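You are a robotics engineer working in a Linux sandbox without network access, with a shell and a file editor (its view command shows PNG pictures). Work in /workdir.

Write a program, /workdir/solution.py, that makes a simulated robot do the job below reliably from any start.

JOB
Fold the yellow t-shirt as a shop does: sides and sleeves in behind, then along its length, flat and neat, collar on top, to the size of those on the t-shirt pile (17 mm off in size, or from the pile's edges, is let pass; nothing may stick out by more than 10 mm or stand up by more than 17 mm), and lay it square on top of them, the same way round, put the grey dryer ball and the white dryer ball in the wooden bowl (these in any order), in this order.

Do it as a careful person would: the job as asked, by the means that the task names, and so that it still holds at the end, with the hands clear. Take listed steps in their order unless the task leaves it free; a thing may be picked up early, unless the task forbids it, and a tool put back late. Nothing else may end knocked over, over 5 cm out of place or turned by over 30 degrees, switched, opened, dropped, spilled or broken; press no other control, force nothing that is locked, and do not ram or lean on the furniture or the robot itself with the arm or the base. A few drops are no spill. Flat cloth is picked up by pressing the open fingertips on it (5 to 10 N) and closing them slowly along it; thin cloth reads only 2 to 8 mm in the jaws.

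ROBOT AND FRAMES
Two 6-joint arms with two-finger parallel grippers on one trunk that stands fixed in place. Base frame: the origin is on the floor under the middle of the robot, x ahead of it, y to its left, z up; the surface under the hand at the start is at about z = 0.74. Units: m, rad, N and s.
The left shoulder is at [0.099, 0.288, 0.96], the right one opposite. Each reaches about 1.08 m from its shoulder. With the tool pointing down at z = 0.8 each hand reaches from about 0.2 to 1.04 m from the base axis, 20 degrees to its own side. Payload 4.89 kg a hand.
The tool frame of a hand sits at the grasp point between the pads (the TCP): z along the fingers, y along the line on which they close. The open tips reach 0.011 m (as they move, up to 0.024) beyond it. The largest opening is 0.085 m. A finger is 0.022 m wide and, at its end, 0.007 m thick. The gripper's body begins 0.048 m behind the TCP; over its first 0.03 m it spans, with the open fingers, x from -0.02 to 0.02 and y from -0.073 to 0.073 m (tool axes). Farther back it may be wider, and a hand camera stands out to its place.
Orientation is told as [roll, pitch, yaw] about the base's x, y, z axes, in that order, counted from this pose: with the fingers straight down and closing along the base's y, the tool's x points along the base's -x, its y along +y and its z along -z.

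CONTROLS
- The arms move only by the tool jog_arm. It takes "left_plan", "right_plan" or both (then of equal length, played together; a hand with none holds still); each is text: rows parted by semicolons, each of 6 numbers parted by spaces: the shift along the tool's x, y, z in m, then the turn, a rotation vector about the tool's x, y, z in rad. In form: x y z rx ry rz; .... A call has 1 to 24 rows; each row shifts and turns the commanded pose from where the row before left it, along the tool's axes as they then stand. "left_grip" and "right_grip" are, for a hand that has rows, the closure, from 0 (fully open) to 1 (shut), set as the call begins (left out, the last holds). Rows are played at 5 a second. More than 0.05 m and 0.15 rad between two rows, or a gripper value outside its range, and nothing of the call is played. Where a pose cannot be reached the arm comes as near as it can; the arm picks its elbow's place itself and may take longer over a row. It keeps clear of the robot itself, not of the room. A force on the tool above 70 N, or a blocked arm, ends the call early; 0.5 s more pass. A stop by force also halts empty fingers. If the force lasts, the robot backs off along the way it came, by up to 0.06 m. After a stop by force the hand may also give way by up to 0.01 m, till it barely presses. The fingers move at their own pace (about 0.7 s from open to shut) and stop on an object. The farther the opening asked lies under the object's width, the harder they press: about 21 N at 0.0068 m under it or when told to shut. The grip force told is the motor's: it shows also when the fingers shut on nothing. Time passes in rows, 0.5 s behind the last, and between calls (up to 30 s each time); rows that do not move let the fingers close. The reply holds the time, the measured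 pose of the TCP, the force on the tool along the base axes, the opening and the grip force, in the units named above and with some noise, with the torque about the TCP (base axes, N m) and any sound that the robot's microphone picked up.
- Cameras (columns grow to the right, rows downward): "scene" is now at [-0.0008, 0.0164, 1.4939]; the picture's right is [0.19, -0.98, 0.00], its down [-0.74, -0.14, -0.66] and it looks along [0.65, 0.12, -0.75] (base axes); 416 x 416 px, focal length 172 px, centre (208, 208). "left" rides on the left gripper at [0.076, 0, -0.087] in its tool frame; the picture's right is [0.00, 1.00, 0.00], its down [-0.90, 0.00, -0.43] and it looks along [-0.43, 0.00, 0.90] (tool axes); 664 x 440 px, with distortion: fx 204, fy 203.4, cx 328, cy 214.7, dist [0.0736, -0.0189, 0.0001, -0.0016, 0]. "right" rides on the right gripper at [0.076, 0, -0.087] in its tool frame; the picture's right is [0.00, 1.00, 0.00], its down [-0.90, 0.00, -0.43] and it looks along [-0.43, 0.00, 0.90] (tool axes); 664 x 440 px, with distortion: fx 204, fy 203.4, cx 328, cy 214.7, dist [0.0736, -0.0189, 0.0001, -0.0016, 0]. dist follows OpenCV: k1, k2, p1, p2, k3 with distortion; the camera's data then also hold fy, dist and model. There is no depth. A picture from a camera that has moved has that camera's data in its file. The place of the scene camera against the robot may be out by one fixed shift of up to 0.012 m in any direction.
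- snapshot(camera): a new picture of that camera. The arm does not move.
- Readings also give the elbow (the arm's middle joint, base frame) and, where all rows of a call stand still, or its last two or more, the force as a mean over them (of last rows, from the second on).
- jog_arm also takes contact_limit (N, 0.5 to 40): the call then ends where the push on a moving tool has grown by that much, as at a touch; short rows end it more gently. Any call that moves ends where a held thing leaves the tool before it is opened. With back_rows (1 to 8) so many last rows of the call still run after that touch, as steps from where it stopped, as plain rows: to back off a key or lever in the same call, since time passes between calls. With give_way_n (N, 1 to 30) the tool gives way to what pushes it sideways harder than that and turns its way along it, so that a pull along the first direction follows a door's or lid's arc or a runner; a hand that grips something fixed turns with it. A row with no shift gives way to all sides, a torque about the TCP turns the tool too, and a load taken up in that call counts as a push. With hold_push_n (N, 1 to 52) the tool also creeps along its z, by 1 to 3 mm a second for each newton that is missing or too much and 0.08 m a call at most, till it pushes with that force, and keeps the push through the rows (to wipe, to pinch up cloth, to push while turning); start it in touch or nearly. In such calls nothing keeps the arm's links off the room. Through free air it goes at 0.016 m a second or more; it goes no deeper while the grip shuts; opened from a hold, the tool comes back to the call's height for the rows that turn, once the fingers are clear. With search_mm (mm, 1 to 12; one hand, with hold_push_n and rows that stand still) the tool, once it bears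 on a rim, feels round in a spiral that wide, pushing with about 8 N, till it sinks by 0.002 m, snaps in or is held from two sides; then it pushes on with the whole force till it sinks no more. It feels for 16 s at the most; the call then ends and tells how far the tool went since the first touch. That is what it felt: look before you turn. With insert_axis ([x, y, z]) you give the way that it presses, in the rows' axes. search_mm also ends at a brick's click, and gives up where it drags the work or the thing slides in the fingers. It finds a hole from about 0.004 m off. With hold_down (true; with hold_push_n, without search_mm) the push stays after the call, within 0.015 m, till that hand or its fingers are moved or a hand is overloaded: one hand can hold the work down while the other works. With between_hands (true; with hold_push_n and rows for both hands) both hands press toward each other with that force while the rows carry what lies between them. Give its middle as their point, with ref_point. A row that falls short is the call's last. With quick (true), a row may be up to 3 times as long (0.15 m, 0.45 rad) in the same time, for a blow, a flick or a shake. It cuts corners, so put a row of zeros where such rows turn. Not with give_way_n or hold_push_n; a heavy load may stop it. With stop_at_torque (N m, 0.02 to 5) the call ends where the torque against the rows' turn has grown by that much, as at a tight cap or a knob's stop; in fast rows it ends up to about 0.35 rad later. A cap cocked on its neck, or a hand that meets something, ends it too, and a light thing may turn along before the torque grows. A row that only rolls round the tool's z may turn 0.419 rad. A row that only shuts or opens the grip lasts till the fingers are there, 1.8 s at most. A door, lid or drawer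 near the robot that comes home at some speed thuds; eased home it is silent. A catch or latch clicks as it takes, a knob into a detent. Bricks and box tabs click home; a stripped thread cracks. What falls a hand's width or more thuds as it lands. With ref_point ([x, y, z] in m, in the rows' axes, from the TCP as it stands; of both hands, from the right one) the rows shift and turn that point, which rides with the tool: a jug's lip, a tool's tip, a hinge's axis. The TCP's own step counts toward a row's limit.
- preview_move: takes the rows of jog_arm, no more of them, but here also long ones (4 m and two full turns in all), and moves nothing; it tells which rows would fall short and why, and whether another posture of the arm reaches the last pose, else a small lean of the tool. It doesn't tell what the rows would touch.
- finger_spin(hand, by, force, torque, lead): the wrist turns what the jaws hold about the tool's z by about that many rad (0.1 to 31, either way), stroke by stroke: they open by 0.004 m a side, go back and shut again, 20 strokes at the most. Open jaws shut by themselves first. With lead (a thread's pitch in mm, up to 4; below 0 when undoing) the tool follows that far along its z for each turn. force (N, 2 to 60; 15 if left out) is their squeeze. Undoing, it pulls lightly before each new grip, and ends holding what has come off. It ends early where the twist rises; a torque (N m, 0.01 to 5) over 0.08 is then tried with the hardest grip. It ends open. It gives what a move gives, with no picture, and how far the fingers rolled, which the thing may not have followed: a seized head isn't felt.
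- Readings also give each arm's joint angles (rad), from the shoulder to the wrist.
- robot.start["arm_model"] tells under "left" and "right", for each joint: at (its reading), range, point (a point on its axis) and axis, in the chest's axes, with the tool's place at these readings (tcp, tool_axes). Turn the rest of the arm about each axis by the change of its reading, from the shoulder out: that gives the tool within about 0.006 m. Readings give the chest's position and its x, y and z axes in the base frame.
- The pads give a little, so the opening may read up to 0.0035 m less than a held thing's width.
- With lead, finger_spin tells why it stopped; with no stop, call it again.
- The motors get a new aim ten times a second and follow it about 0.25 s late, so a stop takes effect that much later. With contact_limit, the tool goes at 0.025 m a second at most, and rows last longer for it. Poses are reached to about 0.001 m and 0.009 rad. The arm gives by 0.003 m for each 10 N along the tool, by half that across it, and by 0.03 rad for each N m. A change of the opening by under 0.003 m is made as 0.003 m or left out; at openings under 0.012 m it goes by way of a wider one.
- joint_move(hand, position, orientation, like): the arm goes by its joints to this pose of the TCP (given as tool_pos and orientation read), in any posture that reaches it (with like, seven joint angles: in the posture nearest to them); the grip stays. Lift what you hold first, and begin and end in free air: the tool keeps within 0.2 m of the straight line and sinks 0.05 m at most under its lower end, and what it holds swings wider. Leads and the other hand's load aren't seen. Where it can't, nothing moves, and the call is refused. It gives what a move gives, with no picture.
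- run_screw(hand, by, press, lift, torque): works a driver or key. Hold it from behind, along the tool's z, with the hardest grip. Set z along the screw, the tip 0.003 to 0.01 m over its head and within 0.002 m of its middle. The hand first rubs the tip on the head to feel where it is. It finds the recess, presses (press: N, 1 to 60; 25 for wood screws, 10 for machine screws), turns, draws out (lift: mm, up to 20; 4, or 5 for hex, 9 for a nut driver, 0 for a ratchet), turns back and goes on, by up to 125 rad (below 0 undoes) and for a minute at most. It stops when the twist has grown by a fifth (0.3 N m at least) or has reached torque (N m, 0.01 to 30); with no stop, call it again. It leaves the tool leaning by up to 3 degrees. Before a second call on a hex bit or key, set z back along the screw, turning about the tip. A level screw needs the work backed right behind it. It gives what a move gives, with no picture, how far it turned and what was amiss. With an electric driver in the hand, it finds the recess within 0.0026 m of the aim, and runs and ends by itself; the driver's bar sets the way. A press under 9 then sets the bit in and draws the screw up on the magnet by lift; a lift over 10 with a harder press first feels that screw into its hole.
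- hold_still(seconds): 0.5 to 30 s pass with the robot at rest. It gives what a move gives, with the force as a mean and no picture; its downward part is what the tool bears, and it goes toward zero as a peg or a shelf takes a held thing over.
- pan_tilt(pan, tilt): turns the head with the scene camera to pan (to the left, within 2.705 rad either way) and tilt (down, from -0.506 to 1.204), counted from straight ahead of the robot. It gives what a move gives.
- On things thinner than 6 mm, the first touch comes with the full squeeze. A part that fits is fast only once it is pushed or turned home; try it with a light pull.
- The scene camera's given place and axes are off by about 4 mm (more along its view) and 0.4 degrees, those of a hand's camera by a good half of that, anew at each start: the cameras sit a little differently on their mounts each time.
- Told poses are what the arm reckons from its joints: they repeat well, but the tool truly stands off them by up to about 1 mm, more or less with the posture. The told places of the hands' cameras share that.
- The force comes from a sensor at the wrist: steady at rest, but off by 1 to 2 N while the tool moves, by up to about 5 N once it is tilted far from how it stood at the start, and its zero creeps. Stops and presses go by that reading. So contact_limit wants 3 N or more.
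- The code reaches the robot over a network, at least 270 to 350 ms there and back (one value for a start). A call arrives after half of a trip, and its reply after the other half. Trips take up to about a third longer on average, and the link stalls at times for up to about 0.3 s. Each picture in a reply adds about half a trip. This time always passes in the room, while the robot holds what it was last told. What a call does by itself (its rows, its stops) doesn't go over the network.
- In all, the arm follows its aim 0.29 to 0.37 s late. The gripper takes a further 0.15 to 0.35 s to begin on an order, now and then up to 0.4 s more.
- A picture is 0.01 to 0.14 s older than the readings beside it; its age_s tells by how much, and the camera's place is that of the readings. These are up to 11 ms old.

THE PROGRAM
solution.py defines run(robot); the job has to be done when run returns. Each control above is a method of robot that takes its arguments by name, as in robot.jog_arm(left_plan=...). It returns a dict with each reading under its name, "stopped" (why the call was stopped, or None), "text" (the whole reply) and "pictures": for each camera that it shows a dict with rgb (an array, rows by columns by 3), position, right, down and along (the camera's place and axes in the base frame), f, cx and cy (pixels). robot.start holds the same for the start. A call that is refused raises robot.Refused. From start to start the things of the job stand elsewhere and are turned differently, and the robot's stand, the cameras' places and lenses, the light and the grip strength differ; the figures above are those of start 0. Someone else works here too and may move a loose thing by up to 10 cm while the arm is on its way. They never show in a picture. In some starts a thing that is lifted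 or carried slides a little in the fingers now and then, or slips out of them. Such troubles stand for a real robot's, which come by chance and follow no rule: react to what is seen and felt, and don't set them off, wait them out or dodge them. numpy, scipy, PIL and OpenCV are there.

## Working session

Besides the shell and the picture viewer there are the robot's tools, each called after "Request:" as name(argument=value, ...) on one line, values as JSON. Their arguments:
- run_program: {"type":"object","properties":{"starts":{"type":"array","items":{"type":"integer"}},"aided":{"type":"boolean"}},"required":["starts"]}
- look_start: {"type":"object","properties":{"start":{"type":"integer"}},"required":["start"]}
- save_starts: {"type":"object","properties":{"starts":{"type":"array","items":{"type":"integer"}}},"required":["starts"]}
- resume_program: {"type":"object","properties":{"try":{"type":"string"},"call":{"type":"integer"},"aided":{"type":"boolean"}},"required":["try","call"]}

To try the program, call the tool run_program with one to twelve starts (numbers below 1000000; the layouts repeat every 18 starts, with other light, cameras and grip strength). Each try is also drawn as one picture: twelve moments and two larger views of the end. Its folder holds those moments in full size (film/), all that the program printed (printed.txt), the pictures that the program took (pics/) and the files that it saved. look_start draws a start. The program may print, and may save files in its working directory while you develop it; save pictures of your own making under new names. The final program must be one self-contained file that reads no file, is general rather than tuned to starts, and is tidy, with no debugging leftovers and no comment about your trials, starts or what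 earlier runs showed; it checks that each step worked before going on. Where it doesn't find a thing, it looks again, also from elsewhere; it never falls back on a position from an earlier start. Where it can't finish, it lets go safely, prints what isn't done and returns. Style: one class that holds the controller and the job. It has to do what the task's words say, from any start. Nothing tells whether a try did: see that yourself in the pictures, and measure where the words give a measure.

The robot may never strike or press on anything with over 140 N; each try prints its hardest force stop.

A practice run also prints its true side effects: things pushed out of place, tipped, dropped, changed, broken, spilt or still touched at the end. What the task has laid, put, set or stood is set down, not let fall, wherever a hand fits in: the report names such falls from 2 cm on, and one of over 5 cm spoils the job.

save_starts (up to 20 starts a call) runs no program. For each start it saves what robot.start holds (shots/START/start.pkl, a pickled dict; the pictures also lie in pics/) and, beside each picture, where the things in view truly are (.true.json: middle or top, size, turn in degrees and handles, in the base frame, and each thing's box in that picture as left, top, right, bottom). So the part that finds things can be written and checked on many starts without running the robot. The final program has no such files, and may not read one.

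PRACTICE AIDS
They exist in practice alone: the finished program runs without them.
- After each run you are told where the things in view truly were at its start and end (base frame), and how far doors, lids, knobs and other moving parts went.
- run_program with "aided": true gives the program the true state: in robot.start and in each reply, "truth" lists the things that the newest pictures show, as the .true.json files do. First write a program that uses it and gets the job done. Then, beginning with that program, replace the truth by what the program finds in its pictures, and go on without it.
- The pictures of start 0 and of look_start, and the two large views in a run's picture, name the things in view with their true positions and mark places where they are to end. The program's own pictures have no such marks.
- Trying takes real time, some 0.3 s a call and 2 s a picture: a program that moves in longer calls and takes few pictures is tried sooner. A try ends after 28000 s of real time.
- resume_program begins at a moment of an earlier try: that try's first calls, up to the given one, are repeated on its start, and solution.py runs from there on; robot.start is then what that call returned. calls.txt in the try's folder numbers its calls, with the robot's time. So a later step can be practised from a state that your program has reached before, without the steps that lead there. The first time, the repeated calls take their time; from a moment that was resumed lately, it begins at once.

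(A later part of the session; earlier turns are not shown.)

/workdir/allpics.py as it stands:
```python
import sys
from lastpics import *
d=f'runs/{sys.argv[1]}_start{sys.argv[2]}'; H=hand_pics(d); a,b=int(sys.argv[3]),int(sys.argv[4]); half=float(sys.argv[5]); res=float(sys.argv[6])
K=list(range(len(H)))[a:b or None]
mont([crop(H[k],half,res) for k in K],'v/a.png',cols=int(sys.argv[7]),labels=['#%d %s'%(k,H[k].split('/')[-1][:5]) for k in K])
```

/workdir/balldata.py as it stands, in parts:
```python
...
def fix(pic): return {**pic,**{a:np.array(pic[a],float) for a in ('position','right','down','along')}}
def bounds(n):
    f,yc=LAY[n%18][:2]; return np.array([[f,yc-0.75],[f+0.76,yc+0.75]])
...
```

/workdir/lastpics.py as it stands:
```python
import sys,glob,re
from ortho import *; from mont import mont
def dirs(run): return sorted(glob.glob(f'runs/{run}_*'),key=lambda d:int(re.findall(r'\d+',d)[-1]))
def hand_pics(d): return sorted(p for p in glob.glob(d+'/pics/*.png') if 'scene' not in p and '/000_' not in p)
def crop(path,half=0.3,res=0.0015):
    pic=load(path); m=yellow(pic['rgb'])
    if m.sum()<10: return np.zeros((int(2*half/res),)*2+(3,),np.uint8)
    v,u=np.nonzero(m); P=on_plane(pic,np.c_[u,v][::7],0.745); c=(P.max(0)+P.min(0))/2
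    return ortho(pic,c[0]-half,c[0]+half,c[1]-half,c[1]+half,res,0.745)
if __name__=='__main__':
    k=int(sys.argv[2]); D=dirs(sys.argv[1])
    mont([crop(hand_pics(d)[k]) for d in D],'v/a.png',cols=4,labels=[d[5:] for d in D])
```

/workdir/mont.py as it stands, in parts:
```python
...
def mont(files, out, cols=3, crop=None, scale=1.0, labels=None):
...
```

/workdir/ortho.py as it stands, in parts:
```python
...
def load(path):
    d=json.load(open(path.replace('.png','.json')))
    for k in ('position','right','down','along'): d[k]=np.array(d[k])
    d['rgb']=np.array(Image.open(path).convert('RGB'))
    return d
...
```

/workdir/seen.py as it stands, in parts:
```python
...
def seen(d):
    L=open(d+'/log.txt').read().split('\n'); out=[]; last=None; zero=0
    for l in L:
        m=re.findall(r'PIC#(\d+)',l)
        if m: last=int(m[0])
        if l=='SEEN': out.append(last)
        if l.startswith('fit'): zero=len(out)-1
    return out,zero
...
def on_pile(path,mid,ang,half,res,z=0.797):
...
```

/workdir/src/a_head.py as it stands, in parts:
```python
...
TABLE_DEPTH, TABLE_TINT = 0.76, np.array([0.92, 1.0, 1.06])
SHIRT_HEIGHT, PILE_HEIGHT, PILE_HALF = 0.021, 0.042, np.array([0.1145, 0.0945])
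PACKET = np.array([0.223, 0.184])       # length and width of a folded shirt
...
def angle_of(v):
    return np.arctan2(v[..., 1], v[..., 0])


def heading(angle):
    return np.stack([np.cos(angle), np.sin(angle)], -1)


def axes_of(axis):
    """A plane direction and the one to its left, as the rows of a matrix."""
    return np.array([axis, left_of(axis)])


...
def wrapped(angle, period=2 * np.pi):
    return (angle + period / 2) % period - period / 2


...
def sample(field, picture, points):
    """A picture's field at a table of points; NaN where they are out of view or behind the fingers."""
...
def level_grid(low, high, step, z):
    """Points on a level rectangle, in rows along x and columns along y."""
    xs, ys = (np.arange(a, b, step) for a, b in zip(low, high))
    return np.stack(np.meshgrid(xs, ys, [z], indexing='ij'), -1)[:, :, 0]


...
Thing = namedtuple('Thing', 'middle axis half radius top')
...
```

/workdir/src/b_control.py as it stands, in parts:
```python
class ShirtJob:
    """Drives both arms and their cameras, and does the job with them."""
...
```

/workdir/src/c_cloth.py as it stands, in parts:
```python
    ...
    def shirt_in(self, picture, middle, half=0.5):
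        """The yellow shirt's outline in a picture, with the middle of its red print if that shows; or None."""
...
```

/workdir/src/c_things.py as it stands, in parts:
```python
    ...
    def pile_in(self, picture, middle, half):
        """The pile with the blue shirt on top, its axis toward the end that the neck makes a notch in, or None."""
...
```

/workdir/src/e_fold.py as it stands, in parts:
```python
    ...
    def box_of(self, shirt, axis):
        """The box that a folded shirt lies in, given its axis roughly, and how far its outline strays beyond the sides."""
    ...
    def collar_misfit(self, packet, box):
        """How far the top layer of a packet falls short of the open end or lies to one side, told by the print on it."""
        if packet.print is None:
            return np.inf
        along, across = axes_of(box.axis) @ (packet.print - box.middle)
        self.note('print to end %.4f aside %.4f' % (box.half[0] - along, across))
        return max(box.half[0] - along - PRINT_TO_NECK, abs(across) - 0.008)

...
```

View /workdir/v/b.png

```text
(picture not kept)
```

View /workdir/v/a.png

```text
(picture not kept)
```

```bash
cd /workdir; cat src/c_cloth.py
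```

```text
    # ---- Seeing the shirt ----

    def shirt_in(self, picture, middle, half=0.5):
        """The yellow shirt's outline in a picture, with the middle of its red print if that shows; or None."""
        height = self.surface(middle) + (0.009 if self.surface(middle) else 0.005)
        shirt = self.patch(picture, yellow(picture), middle, half, height)
        if shirt:
            points = shirt.points[::4]
            printed = sample(red(picture), picture, points[None])[0] > 0.5
            shirt.print = points[printed, :2].mean(0) if printed.sum() * 4 * CELL ** 2 > 0.0006 else None
        return shirt

    def see_shirt(self, expected, margin=0.025):
        """The shirt's whole outline, looked for round the expected points, and then farther out."""
        for _ in range(4):
            region = ring(expected, margin)
            shirt = self.shirt_in(self.look(region), region.mean(0))
            if shirt and shirt.whole:
                return shirt
            expected, margin = (shirt.edge[::4], 0.07) if shirt else (expected, margin + 0.06)
        raise Halted('the yellow t-shirt is not in sight')

    @staticmethod
    def corners(edge, reach=8):
        """Indices of an outline's convex corners, and the directions in which they point."""
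        back, forth = unit(edge - np.roll(edge, reach, 0)), unit(np.roll(edge, -reach, 0) - edge)
        bend = np.arctan2(dot(left_of(back), forth), dot(back, forth))
        sharpest = np.max([np.roll(bend, k) for k in range(-reach, reach + 1)], 0)
        peak = (bend > min(0.5, bend.max() - 1e-6)) & (bend >= sharpest)
        return np.flatnonzero(peak), unit(back - forth)[peak]

    def fit_pattern(self, shirt):
        """Lay the flat shirt's pattern, a little sheared if need be, on as much of the outline as it matches.

        Adds place (pattern point -> table), score (about the matched length) and miss (for each pattern point).
        """
        maps = []
        for (i, own), (j, its), extra in itertools.product(zip(*self.corners(shirt.edge)), zip(*self.corners(self.pattern)),
                                                           (-0.4, -0.13, 0.13, 0.4)):
            x = heading(angle_of(its) - angle_of(own) + extra)
            turn = axes_of(x)
            maps.append(np.vstack([turn, self.pattern[j] - (shirt.edge[i] - shirt.middle) @ turn]))
        maps, normals = np.array(maps), shirt.normals[::3]
        points = np.c_[shirt.edge[::3] - shirt.middle, np.ones(len(normals))]
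        for width in np.r_[np.geomspace(0.04, 0.01, 12), np.full(4, 0.01)]:
            at = points @ maps
            cell = np.clip(np.rint(at / 0.004).astype(int) + [120, 45], 0, 240)
            near = self.nearest_in_pattern[cell[..., 0], cell[..., 1]]
            off, way = at - self.pattern[near], self.pattern_normals[near]
            weight = np.exp(-dot(off, off) / width ** 2) * (dot(normals @ maps[:, :2], way) > 0.75)
            x = unit(maps[:, 0] - left_of(maps[:, 1]))
            strain = (maps[:, :2] - np.stack([x, left_of(x)], 1)).reshape(-1, 4)
            score = 0.009 * (weight.sum(1) - 2 * (dot(off, way) > 0.025).sum(1)) - 2 * dot(strain, strain)
            slopes = (points[:, :, None] * way[:, :, None]).reshape(len(maps), -1, 6)
            weighted = (slopes * weight[..., None]).transpose(0, 2, 1)
            pull = weighted @ dot(off, way)[..., None] + 0.03 * np.c_[strain, np.zeros((len(maps), 2))][..., None]
            maps = maps - np.linalg.solve(weighted @ slopes + np.diag([0.03] * 4 + [0.3] * 2), pull).reshape(-1, 3, 2)
            maps = maps[np.argsort(-score)[:max(len(maps) * 4 // 5, 4)]]
        back, origin = np.linalg.inv(maps[0, :2]), maps[0, 2]
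        shirt.place = lambda point: shirt.middle + (np.asarray(point) - origin) @ back
        shirt.score, shirt.across, shirt.along = score.max(), unit(back[0]), unit(back[1])
        shirt.miss = cKDTree(shirt.edge).query(shirt.place(self.pattern))[0]
        return shirt

    def shows(self, shirt, point, radius=0.05):
        """The share of the pattern round one of its points that the outline matches."""
        return (shirt.miss[norm(self.pattern - point) < radius] < 0.012).mean()

    @staticmethod
    def edge_along(shirt, point, way):
        """The place nearest to a point where the outline crosses the line from it along a direction."""
        offset = shirt.edge - point
        rank = np.abs(offset @ left_of(way)) + 0.02 * np.abs(offset @ way) + (shirt.normals @ way < 0.1)
        return point + way * (offset[rank.argmin()] @ way)

    def tip_pinch(self, shirt, index):
        """A pinch just inside a tip of the outline, closing across it; deeper in after pinches that failed."""
        tip, depth = shirt.edge[index], 0.02 + 0.012 * (self.failures % 3)
        inward = unit(shirt.edge[norm(shirt.edge - tip) < 0.04].mean(0) - tip - 0.002 * shirt.normals[index])
        return Pinch(tip + depth * inward, left_of(inward))

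    # ---- Handling cloth ----

    def plan_handling(self, pinches, stations, opening):
        """The best choice of hands and wrist turns for pinching cloth and taking it along stations."""
        best = None
        for hands, flips in itertools.product(itertools.permutations(HANDS, len(pinches)),
                                              itertools.product((0, np.pi), repeat=len(pinches))):
            wanted, leans = {}, {}
            for hand, pinch, flip in zip(hands, pinches, flips):
                outward = angle_of(pinch.point - self.arms[hand].base[:2])
                yaw = outward + wrapped(angle_of(pinch.across) - np.pi / 2 + flip - outward)
                wanted[hand] = np.r_[pinch.point, self.table + self.surface(pinch.point), yaw, pinch.lean]
                leans[hand] = np.arange(-7, 8)[:, None] * 0.1 * left_of(pinch.across)
            for hand in set(HANDS) - set(hands):
                wanted[hand], leans[hand] = self.parked(hand, np.vstack([s.points for s in stations])), LEANS
            down, cost = self.settle(wanted, self.aim, opening, leans=leans)
            if down is None:
                continue
            cost = 4 * cost + 0.01 * sum(abs(wanted[hand][3] - self.aim[hand][3]) for hand in hands)
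            cost += sum(max(-np.sign(self.arms[hand].base[1]) * down[hand][1] - 0.1, 0) for hand in hands)
            if cost > (best.cost if best else 1e3):
                continue
            holding = {hand: down[hand] for hand in hands}
            carry, extra = self.plan(self.carry_legs(holding, stations), down)
            if cost + extra >= (best.cost if best else 1e3):
                continue
            over = self.settle({hand: down[hand] + [0, 0, 0.09, 0, 0, 0] for hand in hands}, down, opening)[0]
            way = over and self.route(over, opening)
            descent = way and self.plan([Leg({hand: down[hand] + [0, 0, 0.02, 0, 0, 0] for hand in hands},
                                             0.045, opening, 2, True)], over)[0]
            if descent:
                best = SimpleNamespace(cost=cost + extra, holding=holding, opening=opening,
                                       approach=way + descent, carry=carry)
        return best

    def carry_legs(self, holding, stations):
        """The legs through stations of hands that have pinched cloth in these poses."""
        count = len(holding)
        return [Leg({hand: np.r_[point, self.table + height, pose[3] + s.turn, turned(pose[4:], s.turn) + s.lean]
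                     for (hand, pose), point, height in zip(holding.items(), s.points, np.broadcast_to(s.height, count))},
                    s.step, s.opening, s.rest) for s in stations]

    def best_handling(self, options, opening=GATHER):
        """The best of some options (drawback, pinches, stations), which come by rising drawback; None if none will do."""
        best = None
        for drawback, pinches, stations in options:
            if best and best.cost < drawback + 1.0:
                break
            handling = self.plan_handling(pinches, stations, opening)
            if handling and (best is None or handling.cost + drawback < best.cost):
                best, best.cost = handling, handling.cost + drawback
        return best

    def surface(self, point):
        """Height over the table of what cloth lies on at a point; a little more on the pile, to spare its top shirt."""
        pile = self.things.get('pile')
        return PILE_HEIGHT + 0.006 if pile and distance_to(pile, point) <= 0 else 0.0

    def pinch_up(self, handling, least):
        """Press the open fingertips on the cloth and shut them along it, on at least this thickness."""
        hands, opening = list(handling.holding), handling.opening
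        self.play(handling.approach)
        zero = {hand: self.push_up(hand) for hand in hands}
        floor = {hand: self.aim[hand][2] - 0.0212 for hand in hands}

        def toward(push):
            """The shifts that bring the hands to this push, short of pressing on what the cloth lies on."""
            return {hand: [0, 0, max((self.push_up(hand) - zero[hand] - push) * 0.0003, floor[hand] - self.aim[hand][2])]
                    for hand in hands}

        self.shift(hands, [0, 0, -0.0195], 0.01, opening, rest=2)
        for _ in range(6):
            if all(-0.0011 < by[2] < 0.0016 for by in toward(6.5).values()):
                break
            self.shift(hands, toward(6.5), 0.01, opening, rest=2)
        self.shift(hands, toward(9), 0.007, 0.0, rest=3)
        if min(self.reply[hand + '_grip_width'] for hand in hands) < least:
            raise Halted('the fingers caught too little cloth')

    def handle(self, handling, least):
        """Pinch, carry and let go as planned. False if the cloth had to be put down."""
        try:
            self.pinch_up(handling, least)
            self.play(handling.carry)
            self.failures = 0
            return True
        except Halted as reason:
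            self.failures += 1
            print('Handling the shirt was broken off:', reason)
            self.put_down()
            return False

    def persist(self, shirt, plan):
        """Handle the shirt as planned from its outline, and anew after a failure that has left it as it lay.

        False if there is no plan.
        """
        for least in (TWO_LAYERS, TWO_LAYERS, ONE_LAYER):
            handling = plan(shirt)
            if handling is None or self.handle(handling, least):
                return handling is not None
            before, shirt = shirt, self.see_shirt(shirt.edge[::6])
            if cKDTree(before.edge).query(shirt.edge)[0].max() > 0.03:
                break
        raise Halted('the shirt slipped from the fingers')

    def put_down(self):
        """Lower whatever the hands hold to what lies below, let go and lift the hands clear."""
        holding = [hand for hand in HANDS if self.opening[hand] == 0]
        low = [hand for hand in HANDS if hand in holding or self.aim[hand][2] < self.table + 0.1]
        for hands, height, opening in ((holding, 0.03, 0.0), (holding, 0.03, GATHER), (low, 0.14, GATHER)):
            goals = {hand: self.aim[hand].copy() for hand in hands}
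            for goal in goals.values():
                level = self.table + self.surface(goal[:2]) + height
                goal[2] = level if hands is low else min(level, goal[2] + 0.003)
            with contextlib.suppress(Halted):
                self.play(goals and self.plan([Leg(goals, 0.045, opening, 2)], self.aim)[0] or [])

    @staticmethod
    def lay_stations(held, ends, way, length, drag=0.06, tilt=0.4, surface=0.0, turn=0.0):
        """Stations that lift cloth till it hangs free and lay it out behind the hands as they go one way."""
        held, ends = np.asarray(held), np.asarray(ends)
        spread, end_spread = held - held.mean(0), ends - ends.mean(0)
        if len(held) > 1:
            turn = wrapped(angle_of(end_spread[0]) - angle_of(spread[0]))
        hang = ends.mean(0) - way * (length + drag)

        def on_way(share):
            size = norm(spread) + share * (norm(end_spread) - norm(spread))
            return held.mean(0) + share * (hang - held.mean(0)) + size[:, None] * heading(angle_of(spread) + share * turn)

        top = surface + length + 0.015
        return [Station(held, 0.04 + surface), Station(on_way(0.25), 0.75 * top, 0.25 * turn, step=0.06),
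                Station(on_way(0.6), top, 0.6 * turn, step=0.06), Station(on_way(1.0), top, turn, step=0.06, rest=2),
                Station(ends - 0.05 * way, surface + 0.045, turn, tilt * way),
                Station(ends, surface + 0.004, turn, tilt * way, 0.03)]

    @staticmethod
    def leave_stations(last, way, opening=0.024, back=0.035, rise=0.004):
        """Stations that open the fingers and draw them off the cloth's edge, which they stroke flat."""
        last = last._replace(opening=opening, step=0.02)
        clear = last._replace(points=last.points + back * way, height=last.height + rise)
        return [last._replace(rest=2), clear, clear._replace(height=last.height + 0.1, step=0.045)]
```

```bash
cd /workdir; export OMP_NUM_THREADS=1 OPENBLAS_NUM_THREADS=1; python3 allpics.py 031 1012 5 39 0.32 0.0036 9; cp v/a.png v/b.png; python3 allpics.py 031 1017 5 56 0.32 0.0036 9; cp v/a.png v/c.png; python3 allpics.py 031 1013 4 49 0.32 0.0036 9
```

```text
(no output)
```

View /workdir/v/b.png

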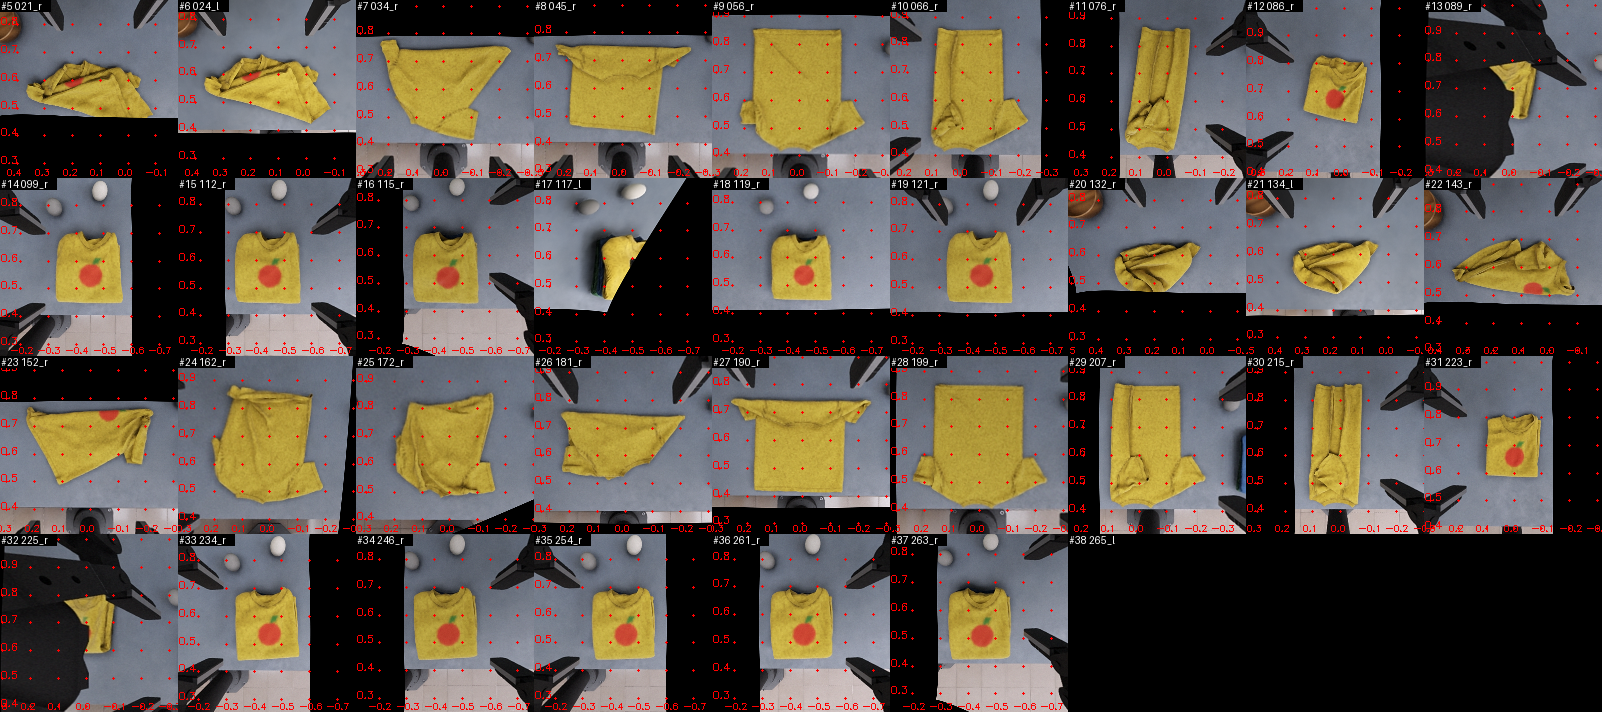

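View /workdir/v/c.png

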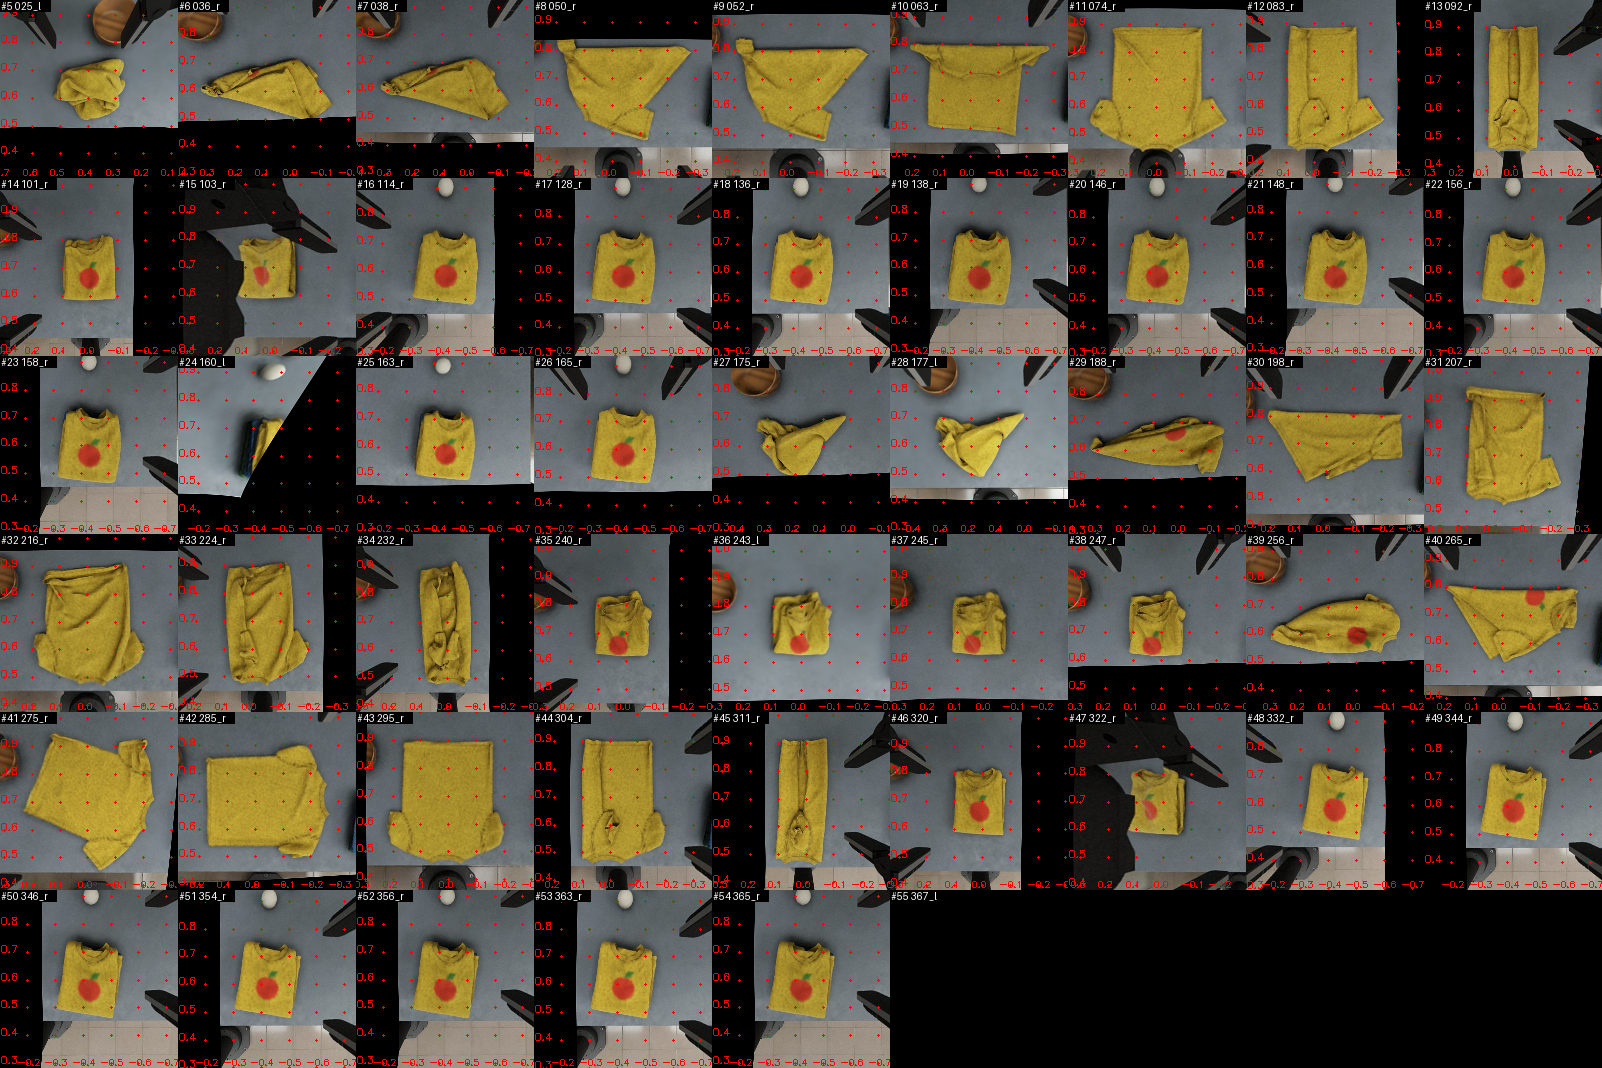

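View /workdir/v/a.png

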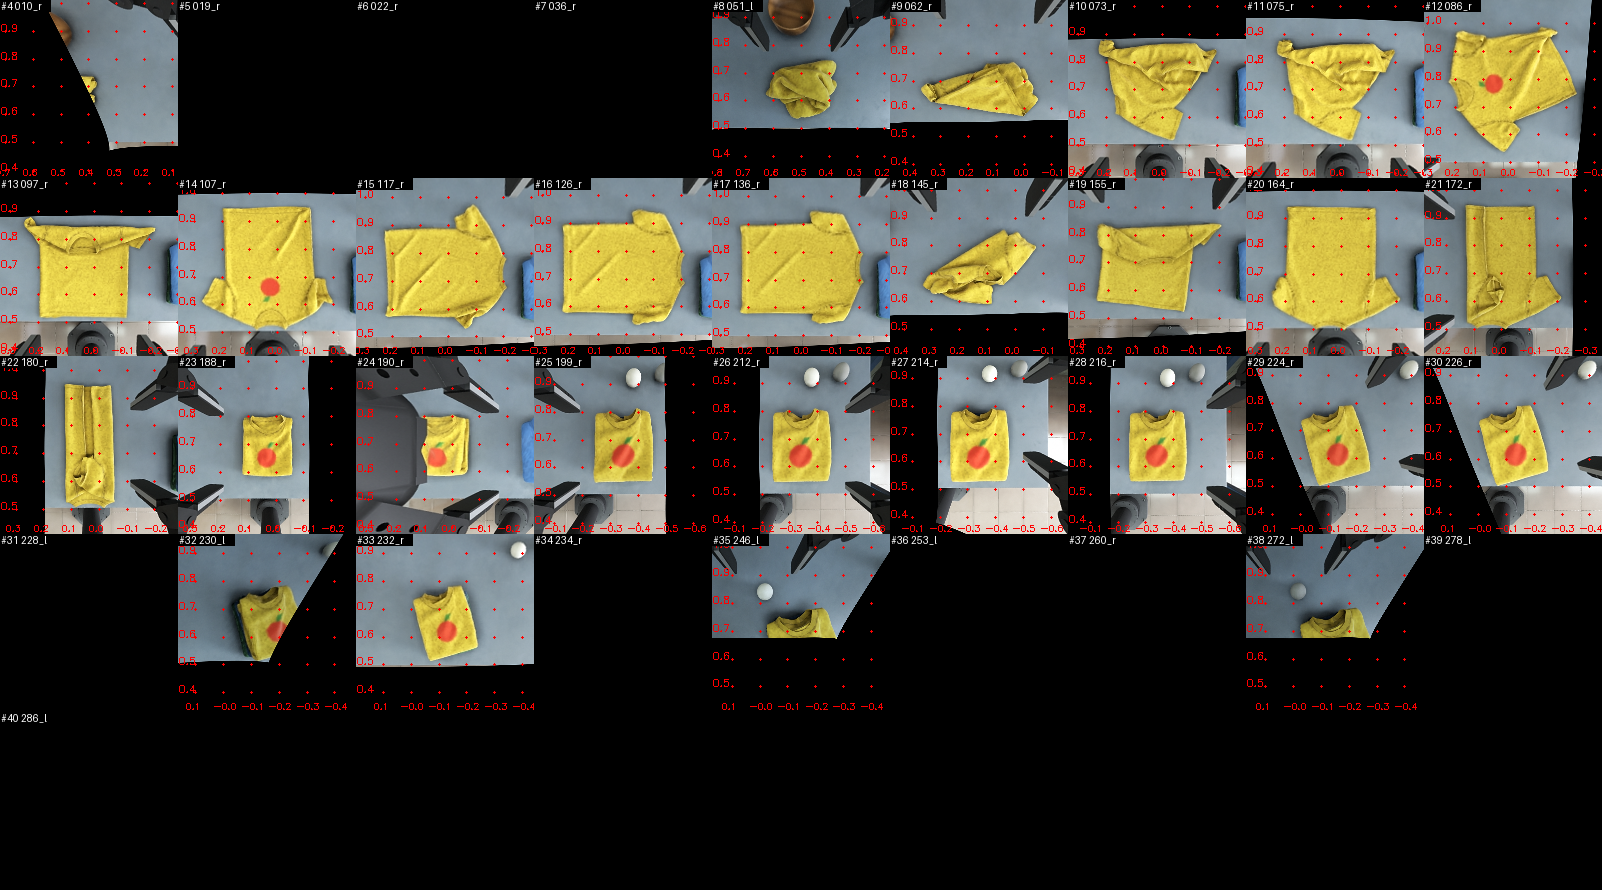

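```bash
cd /workdir; export OMP_NUM_THREADS=1 OPENBLAS_NUM_THREADS=1; cat > judge.py <<'E'
import sys,pickle
from final import *
class R: start=pickle.load(open('shots/17/start.pkl','rb'))
c=ShirtJob(R); c.note=lambda *a:None
def balanced(d,path):
    # colour balance from the first two pictures, as the program does
    H=hand_pics(d); hand='left' if 'left' in path else 'right'; p=fix(load(H[0 if hand=='left' else 1]))
    grid=level_grid(c.bounds[0]+0.05,c.bounds[1]-0.05,0.01,0.74)
    col=np.nanmedian([sample(f,p,grid) for f in cv2.split(p['rgb'])],(1,2)); pic=fix(load(path))
    pic['rgb']=np.uint8(np.clip(pic['rgb']*(TABLE_TINT*col[1]/col)+0.5,0,255)); pic['hand']=hand; return pic
def judge(run,s,k,kp=None,true=None):
    d=f'runs/{run}_start{s}'; H=hand_pics(d); c.bounds=bounds(s)
    if true: pile=Thing(np.array(true[:2]),heading(np.radians(true[2]+90)),PILE_HALF,0,0.782)
    else: pile=c.pile_in(balanced(d,H[kp]),np.array([0.55,-0.4]),0.6)
    c.things={'pile':pile}; pic=balanced(d,H[k]); shirt=c.shirt_in(pic,pile.middle)
    box,stray=c.box_of(shirt,pile.axis); seen=(shirt.edge-pile.middle)@axes_of(pile.axis).T
    beyond=np.array([seen.max(0),-seen.min(0)])-PACKET/2
    print(s,k,'pile',pile.middle.round(3),np.degrees(angle_of(pile.axis)).round(1),'far,left,near,right',(beyond.ravel()*1000).round(),'size',(beyond.sum(0)*1000).round(),'own',((2*box.half-PACKET)*1000).round(),'turn %.1f'%np.degrees(wrapped(angle_of(box.axis)-angle_of(pile.axis))),'stray %.0f misfit %.0f'%(stray*1000,c.collar_misfit(shirt,box)*1000))
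    return on_pile(H[k],pile.middle,angle_of(pile.axis),0.15,0.001)
if __name__=='__main__':
    A=eval(sys.argv[2]); mont([judge(sys.argv[1],*a) for a in A],'v/a.png',cols=int(sys.argv[3]),labels=['%d #%d'%a[:2] for a in A])
E
python3 judge.py 031 "[(1012,14,13),(1012,15,13),(1012,33,32),(1012,34,32),(1012,36,32),(1015,19,18),(1015,20,18),(1015,21,18),(1015,22,18),(1015,26,18),(1015,42,41),(1015,43,41),(1015,45,41),(1015,47,41),(1015,53,None,(0.433,-0.757,-78)),(1017,16,15),(1017,22,15),(1013,25,24),(1013,26,24),(1013,30,None,(0.655,-0.129,-76))]" 5
```

```text
1012 14 pile [ 0.572 -0.444] -4.1 far,left,near,right [ 2.  3. -8. 18.] size [-6. 21.] own [-8.  6.] turn 3.9 stray 2 misfit -1
1012 15 pile [ 0.572 -0.444] -4.1 far,left,near,right [-1.  9. -5.  8.] size [-6. 18.] own [-6.  6.] turn 4.3 stray 2 misfit -1
1012 33 pile [ 0.572 -0.444] -3.7 far,left,near,right [ 2.  4.  2. 12.] size [ 4. 15.] own [ 1. -1.] turn 5.9 stray 2 misfit -1
1012 34 pile [ 0.572 -0.444] -3.7 far,left,near,right [-2. 11.  3.  3.] size [ 1. 14.] own [-1.  0.] turn 5.5 stray 2 misfit -0
1012 36 pile [ 0.572 -0.444] -3.7 far,left,near,right [-3.  6.  2.  1.] size [-1.  7.] own [-3. -2.] turn 3.8 stray 2 misfit 0
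1015 19 pile [ 0.406 -0.432] 4.6 far,left,near,right [  6.  16.   6. -14.] size [11.  1.] own [ 10. -17.] turn -3.8 stray 2 misfit -7
1015 20 pile [ 0.406 -0.432] 4.6 far,left,near,right [  2.  13.   3. -16.] size [ 5. -3.] own [  4. -16.] turn -3.9 stray 3 misfit -4
1015 21 pile [ 0.406 -0.432] 4.6 far,left,near,right [  3.   8.   8. -14.] size [11. -6.] own [  9. -16.] turn -2.4 stray 2 misfit -6
1015 22 pile [ 0.406 -0.432] 4.6 far,left,near,right [  3.   8.   8. -14.] size [11. -6.] own [  9. -16.] turn -2.2 stray 2 misfit -5
1015 26 pile [ 0.406 -0.432] 4.6 far,left,near,right [  3.   6.   7. -12.] size [11. -6.] own [  9. -16.] turn -2.2 stray 3 misfit -4
1015 42 pile [ 0.403 -0.431] 4.9 far,left,near,right [11. -5. -0. 15.] size [11. 11.] own [ 8. -2.] turn 4.8 stray 3 misfit -3
1015 43 pile [ 0.403 -0.431] 4.9 far,left,near,right [ 8. -5. -3. 15.] size [ 5. 10.] own [ 3. -3.] turn 6.0 stray 3 misfit -3
1015 45 pile [ 0.403 -0.431] 4.9 far,left,near,right [ 8. -3. -5.  8.] size [3. 6.] own [ 1. -4.] turn 4.4 stray 3 misfit -4
1015 47 pile [ 0.403 -0.431] 4.9 far,left,near,right [ 8. -3. -7.  8.] size [2. 5.] own [ 0. -4.] turn 4.4 stray 3 misfit -3
1015 53 pile [ 0.433 -0.757] 12.0 far,left,near,right [ 17.   1. -11.   8.] size [6. 9.] own [ 5. -2.] turn 6.1 stray 3 misfit -3
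1017 16 pile [ 0.614 -0.427] -8.1 far,left,near,right [ 1. -7. -7. 14.] size [-6.  6.] own [-9. -3.] turn 3.1 stray 3 misfit -5
1017 22 pile [ 0.614 -0.427] -8.1 far,left,near,right [ 4. -6. -7.  8.] size [-3.  2.] own [-4. -4.] turn 1.4 stray 4 misfit -7
1013 25 pile [ 0.675 -0.346] 0.0 far,left,near,right [ 3. -4. -8. -3.] size [-4. -7.] own [ -6. -13.] turn 0.4 stray 2 misfit -6
1013 26 pile [ 0.675 -0.346] 0.0 far,left,near,right [-0. -1. -6. -8.] size [-6. -8.] own [ -7. -12.] turn 0.5 stray 2 misfit -4
1013 30 pile [ 0.655 -0.129] 14.0 far,left,near,right [-3. -4. -1. -5.] size [-4. -9.] own [ -5. -12.] turn 1.2 stray 2 misfit -5
```

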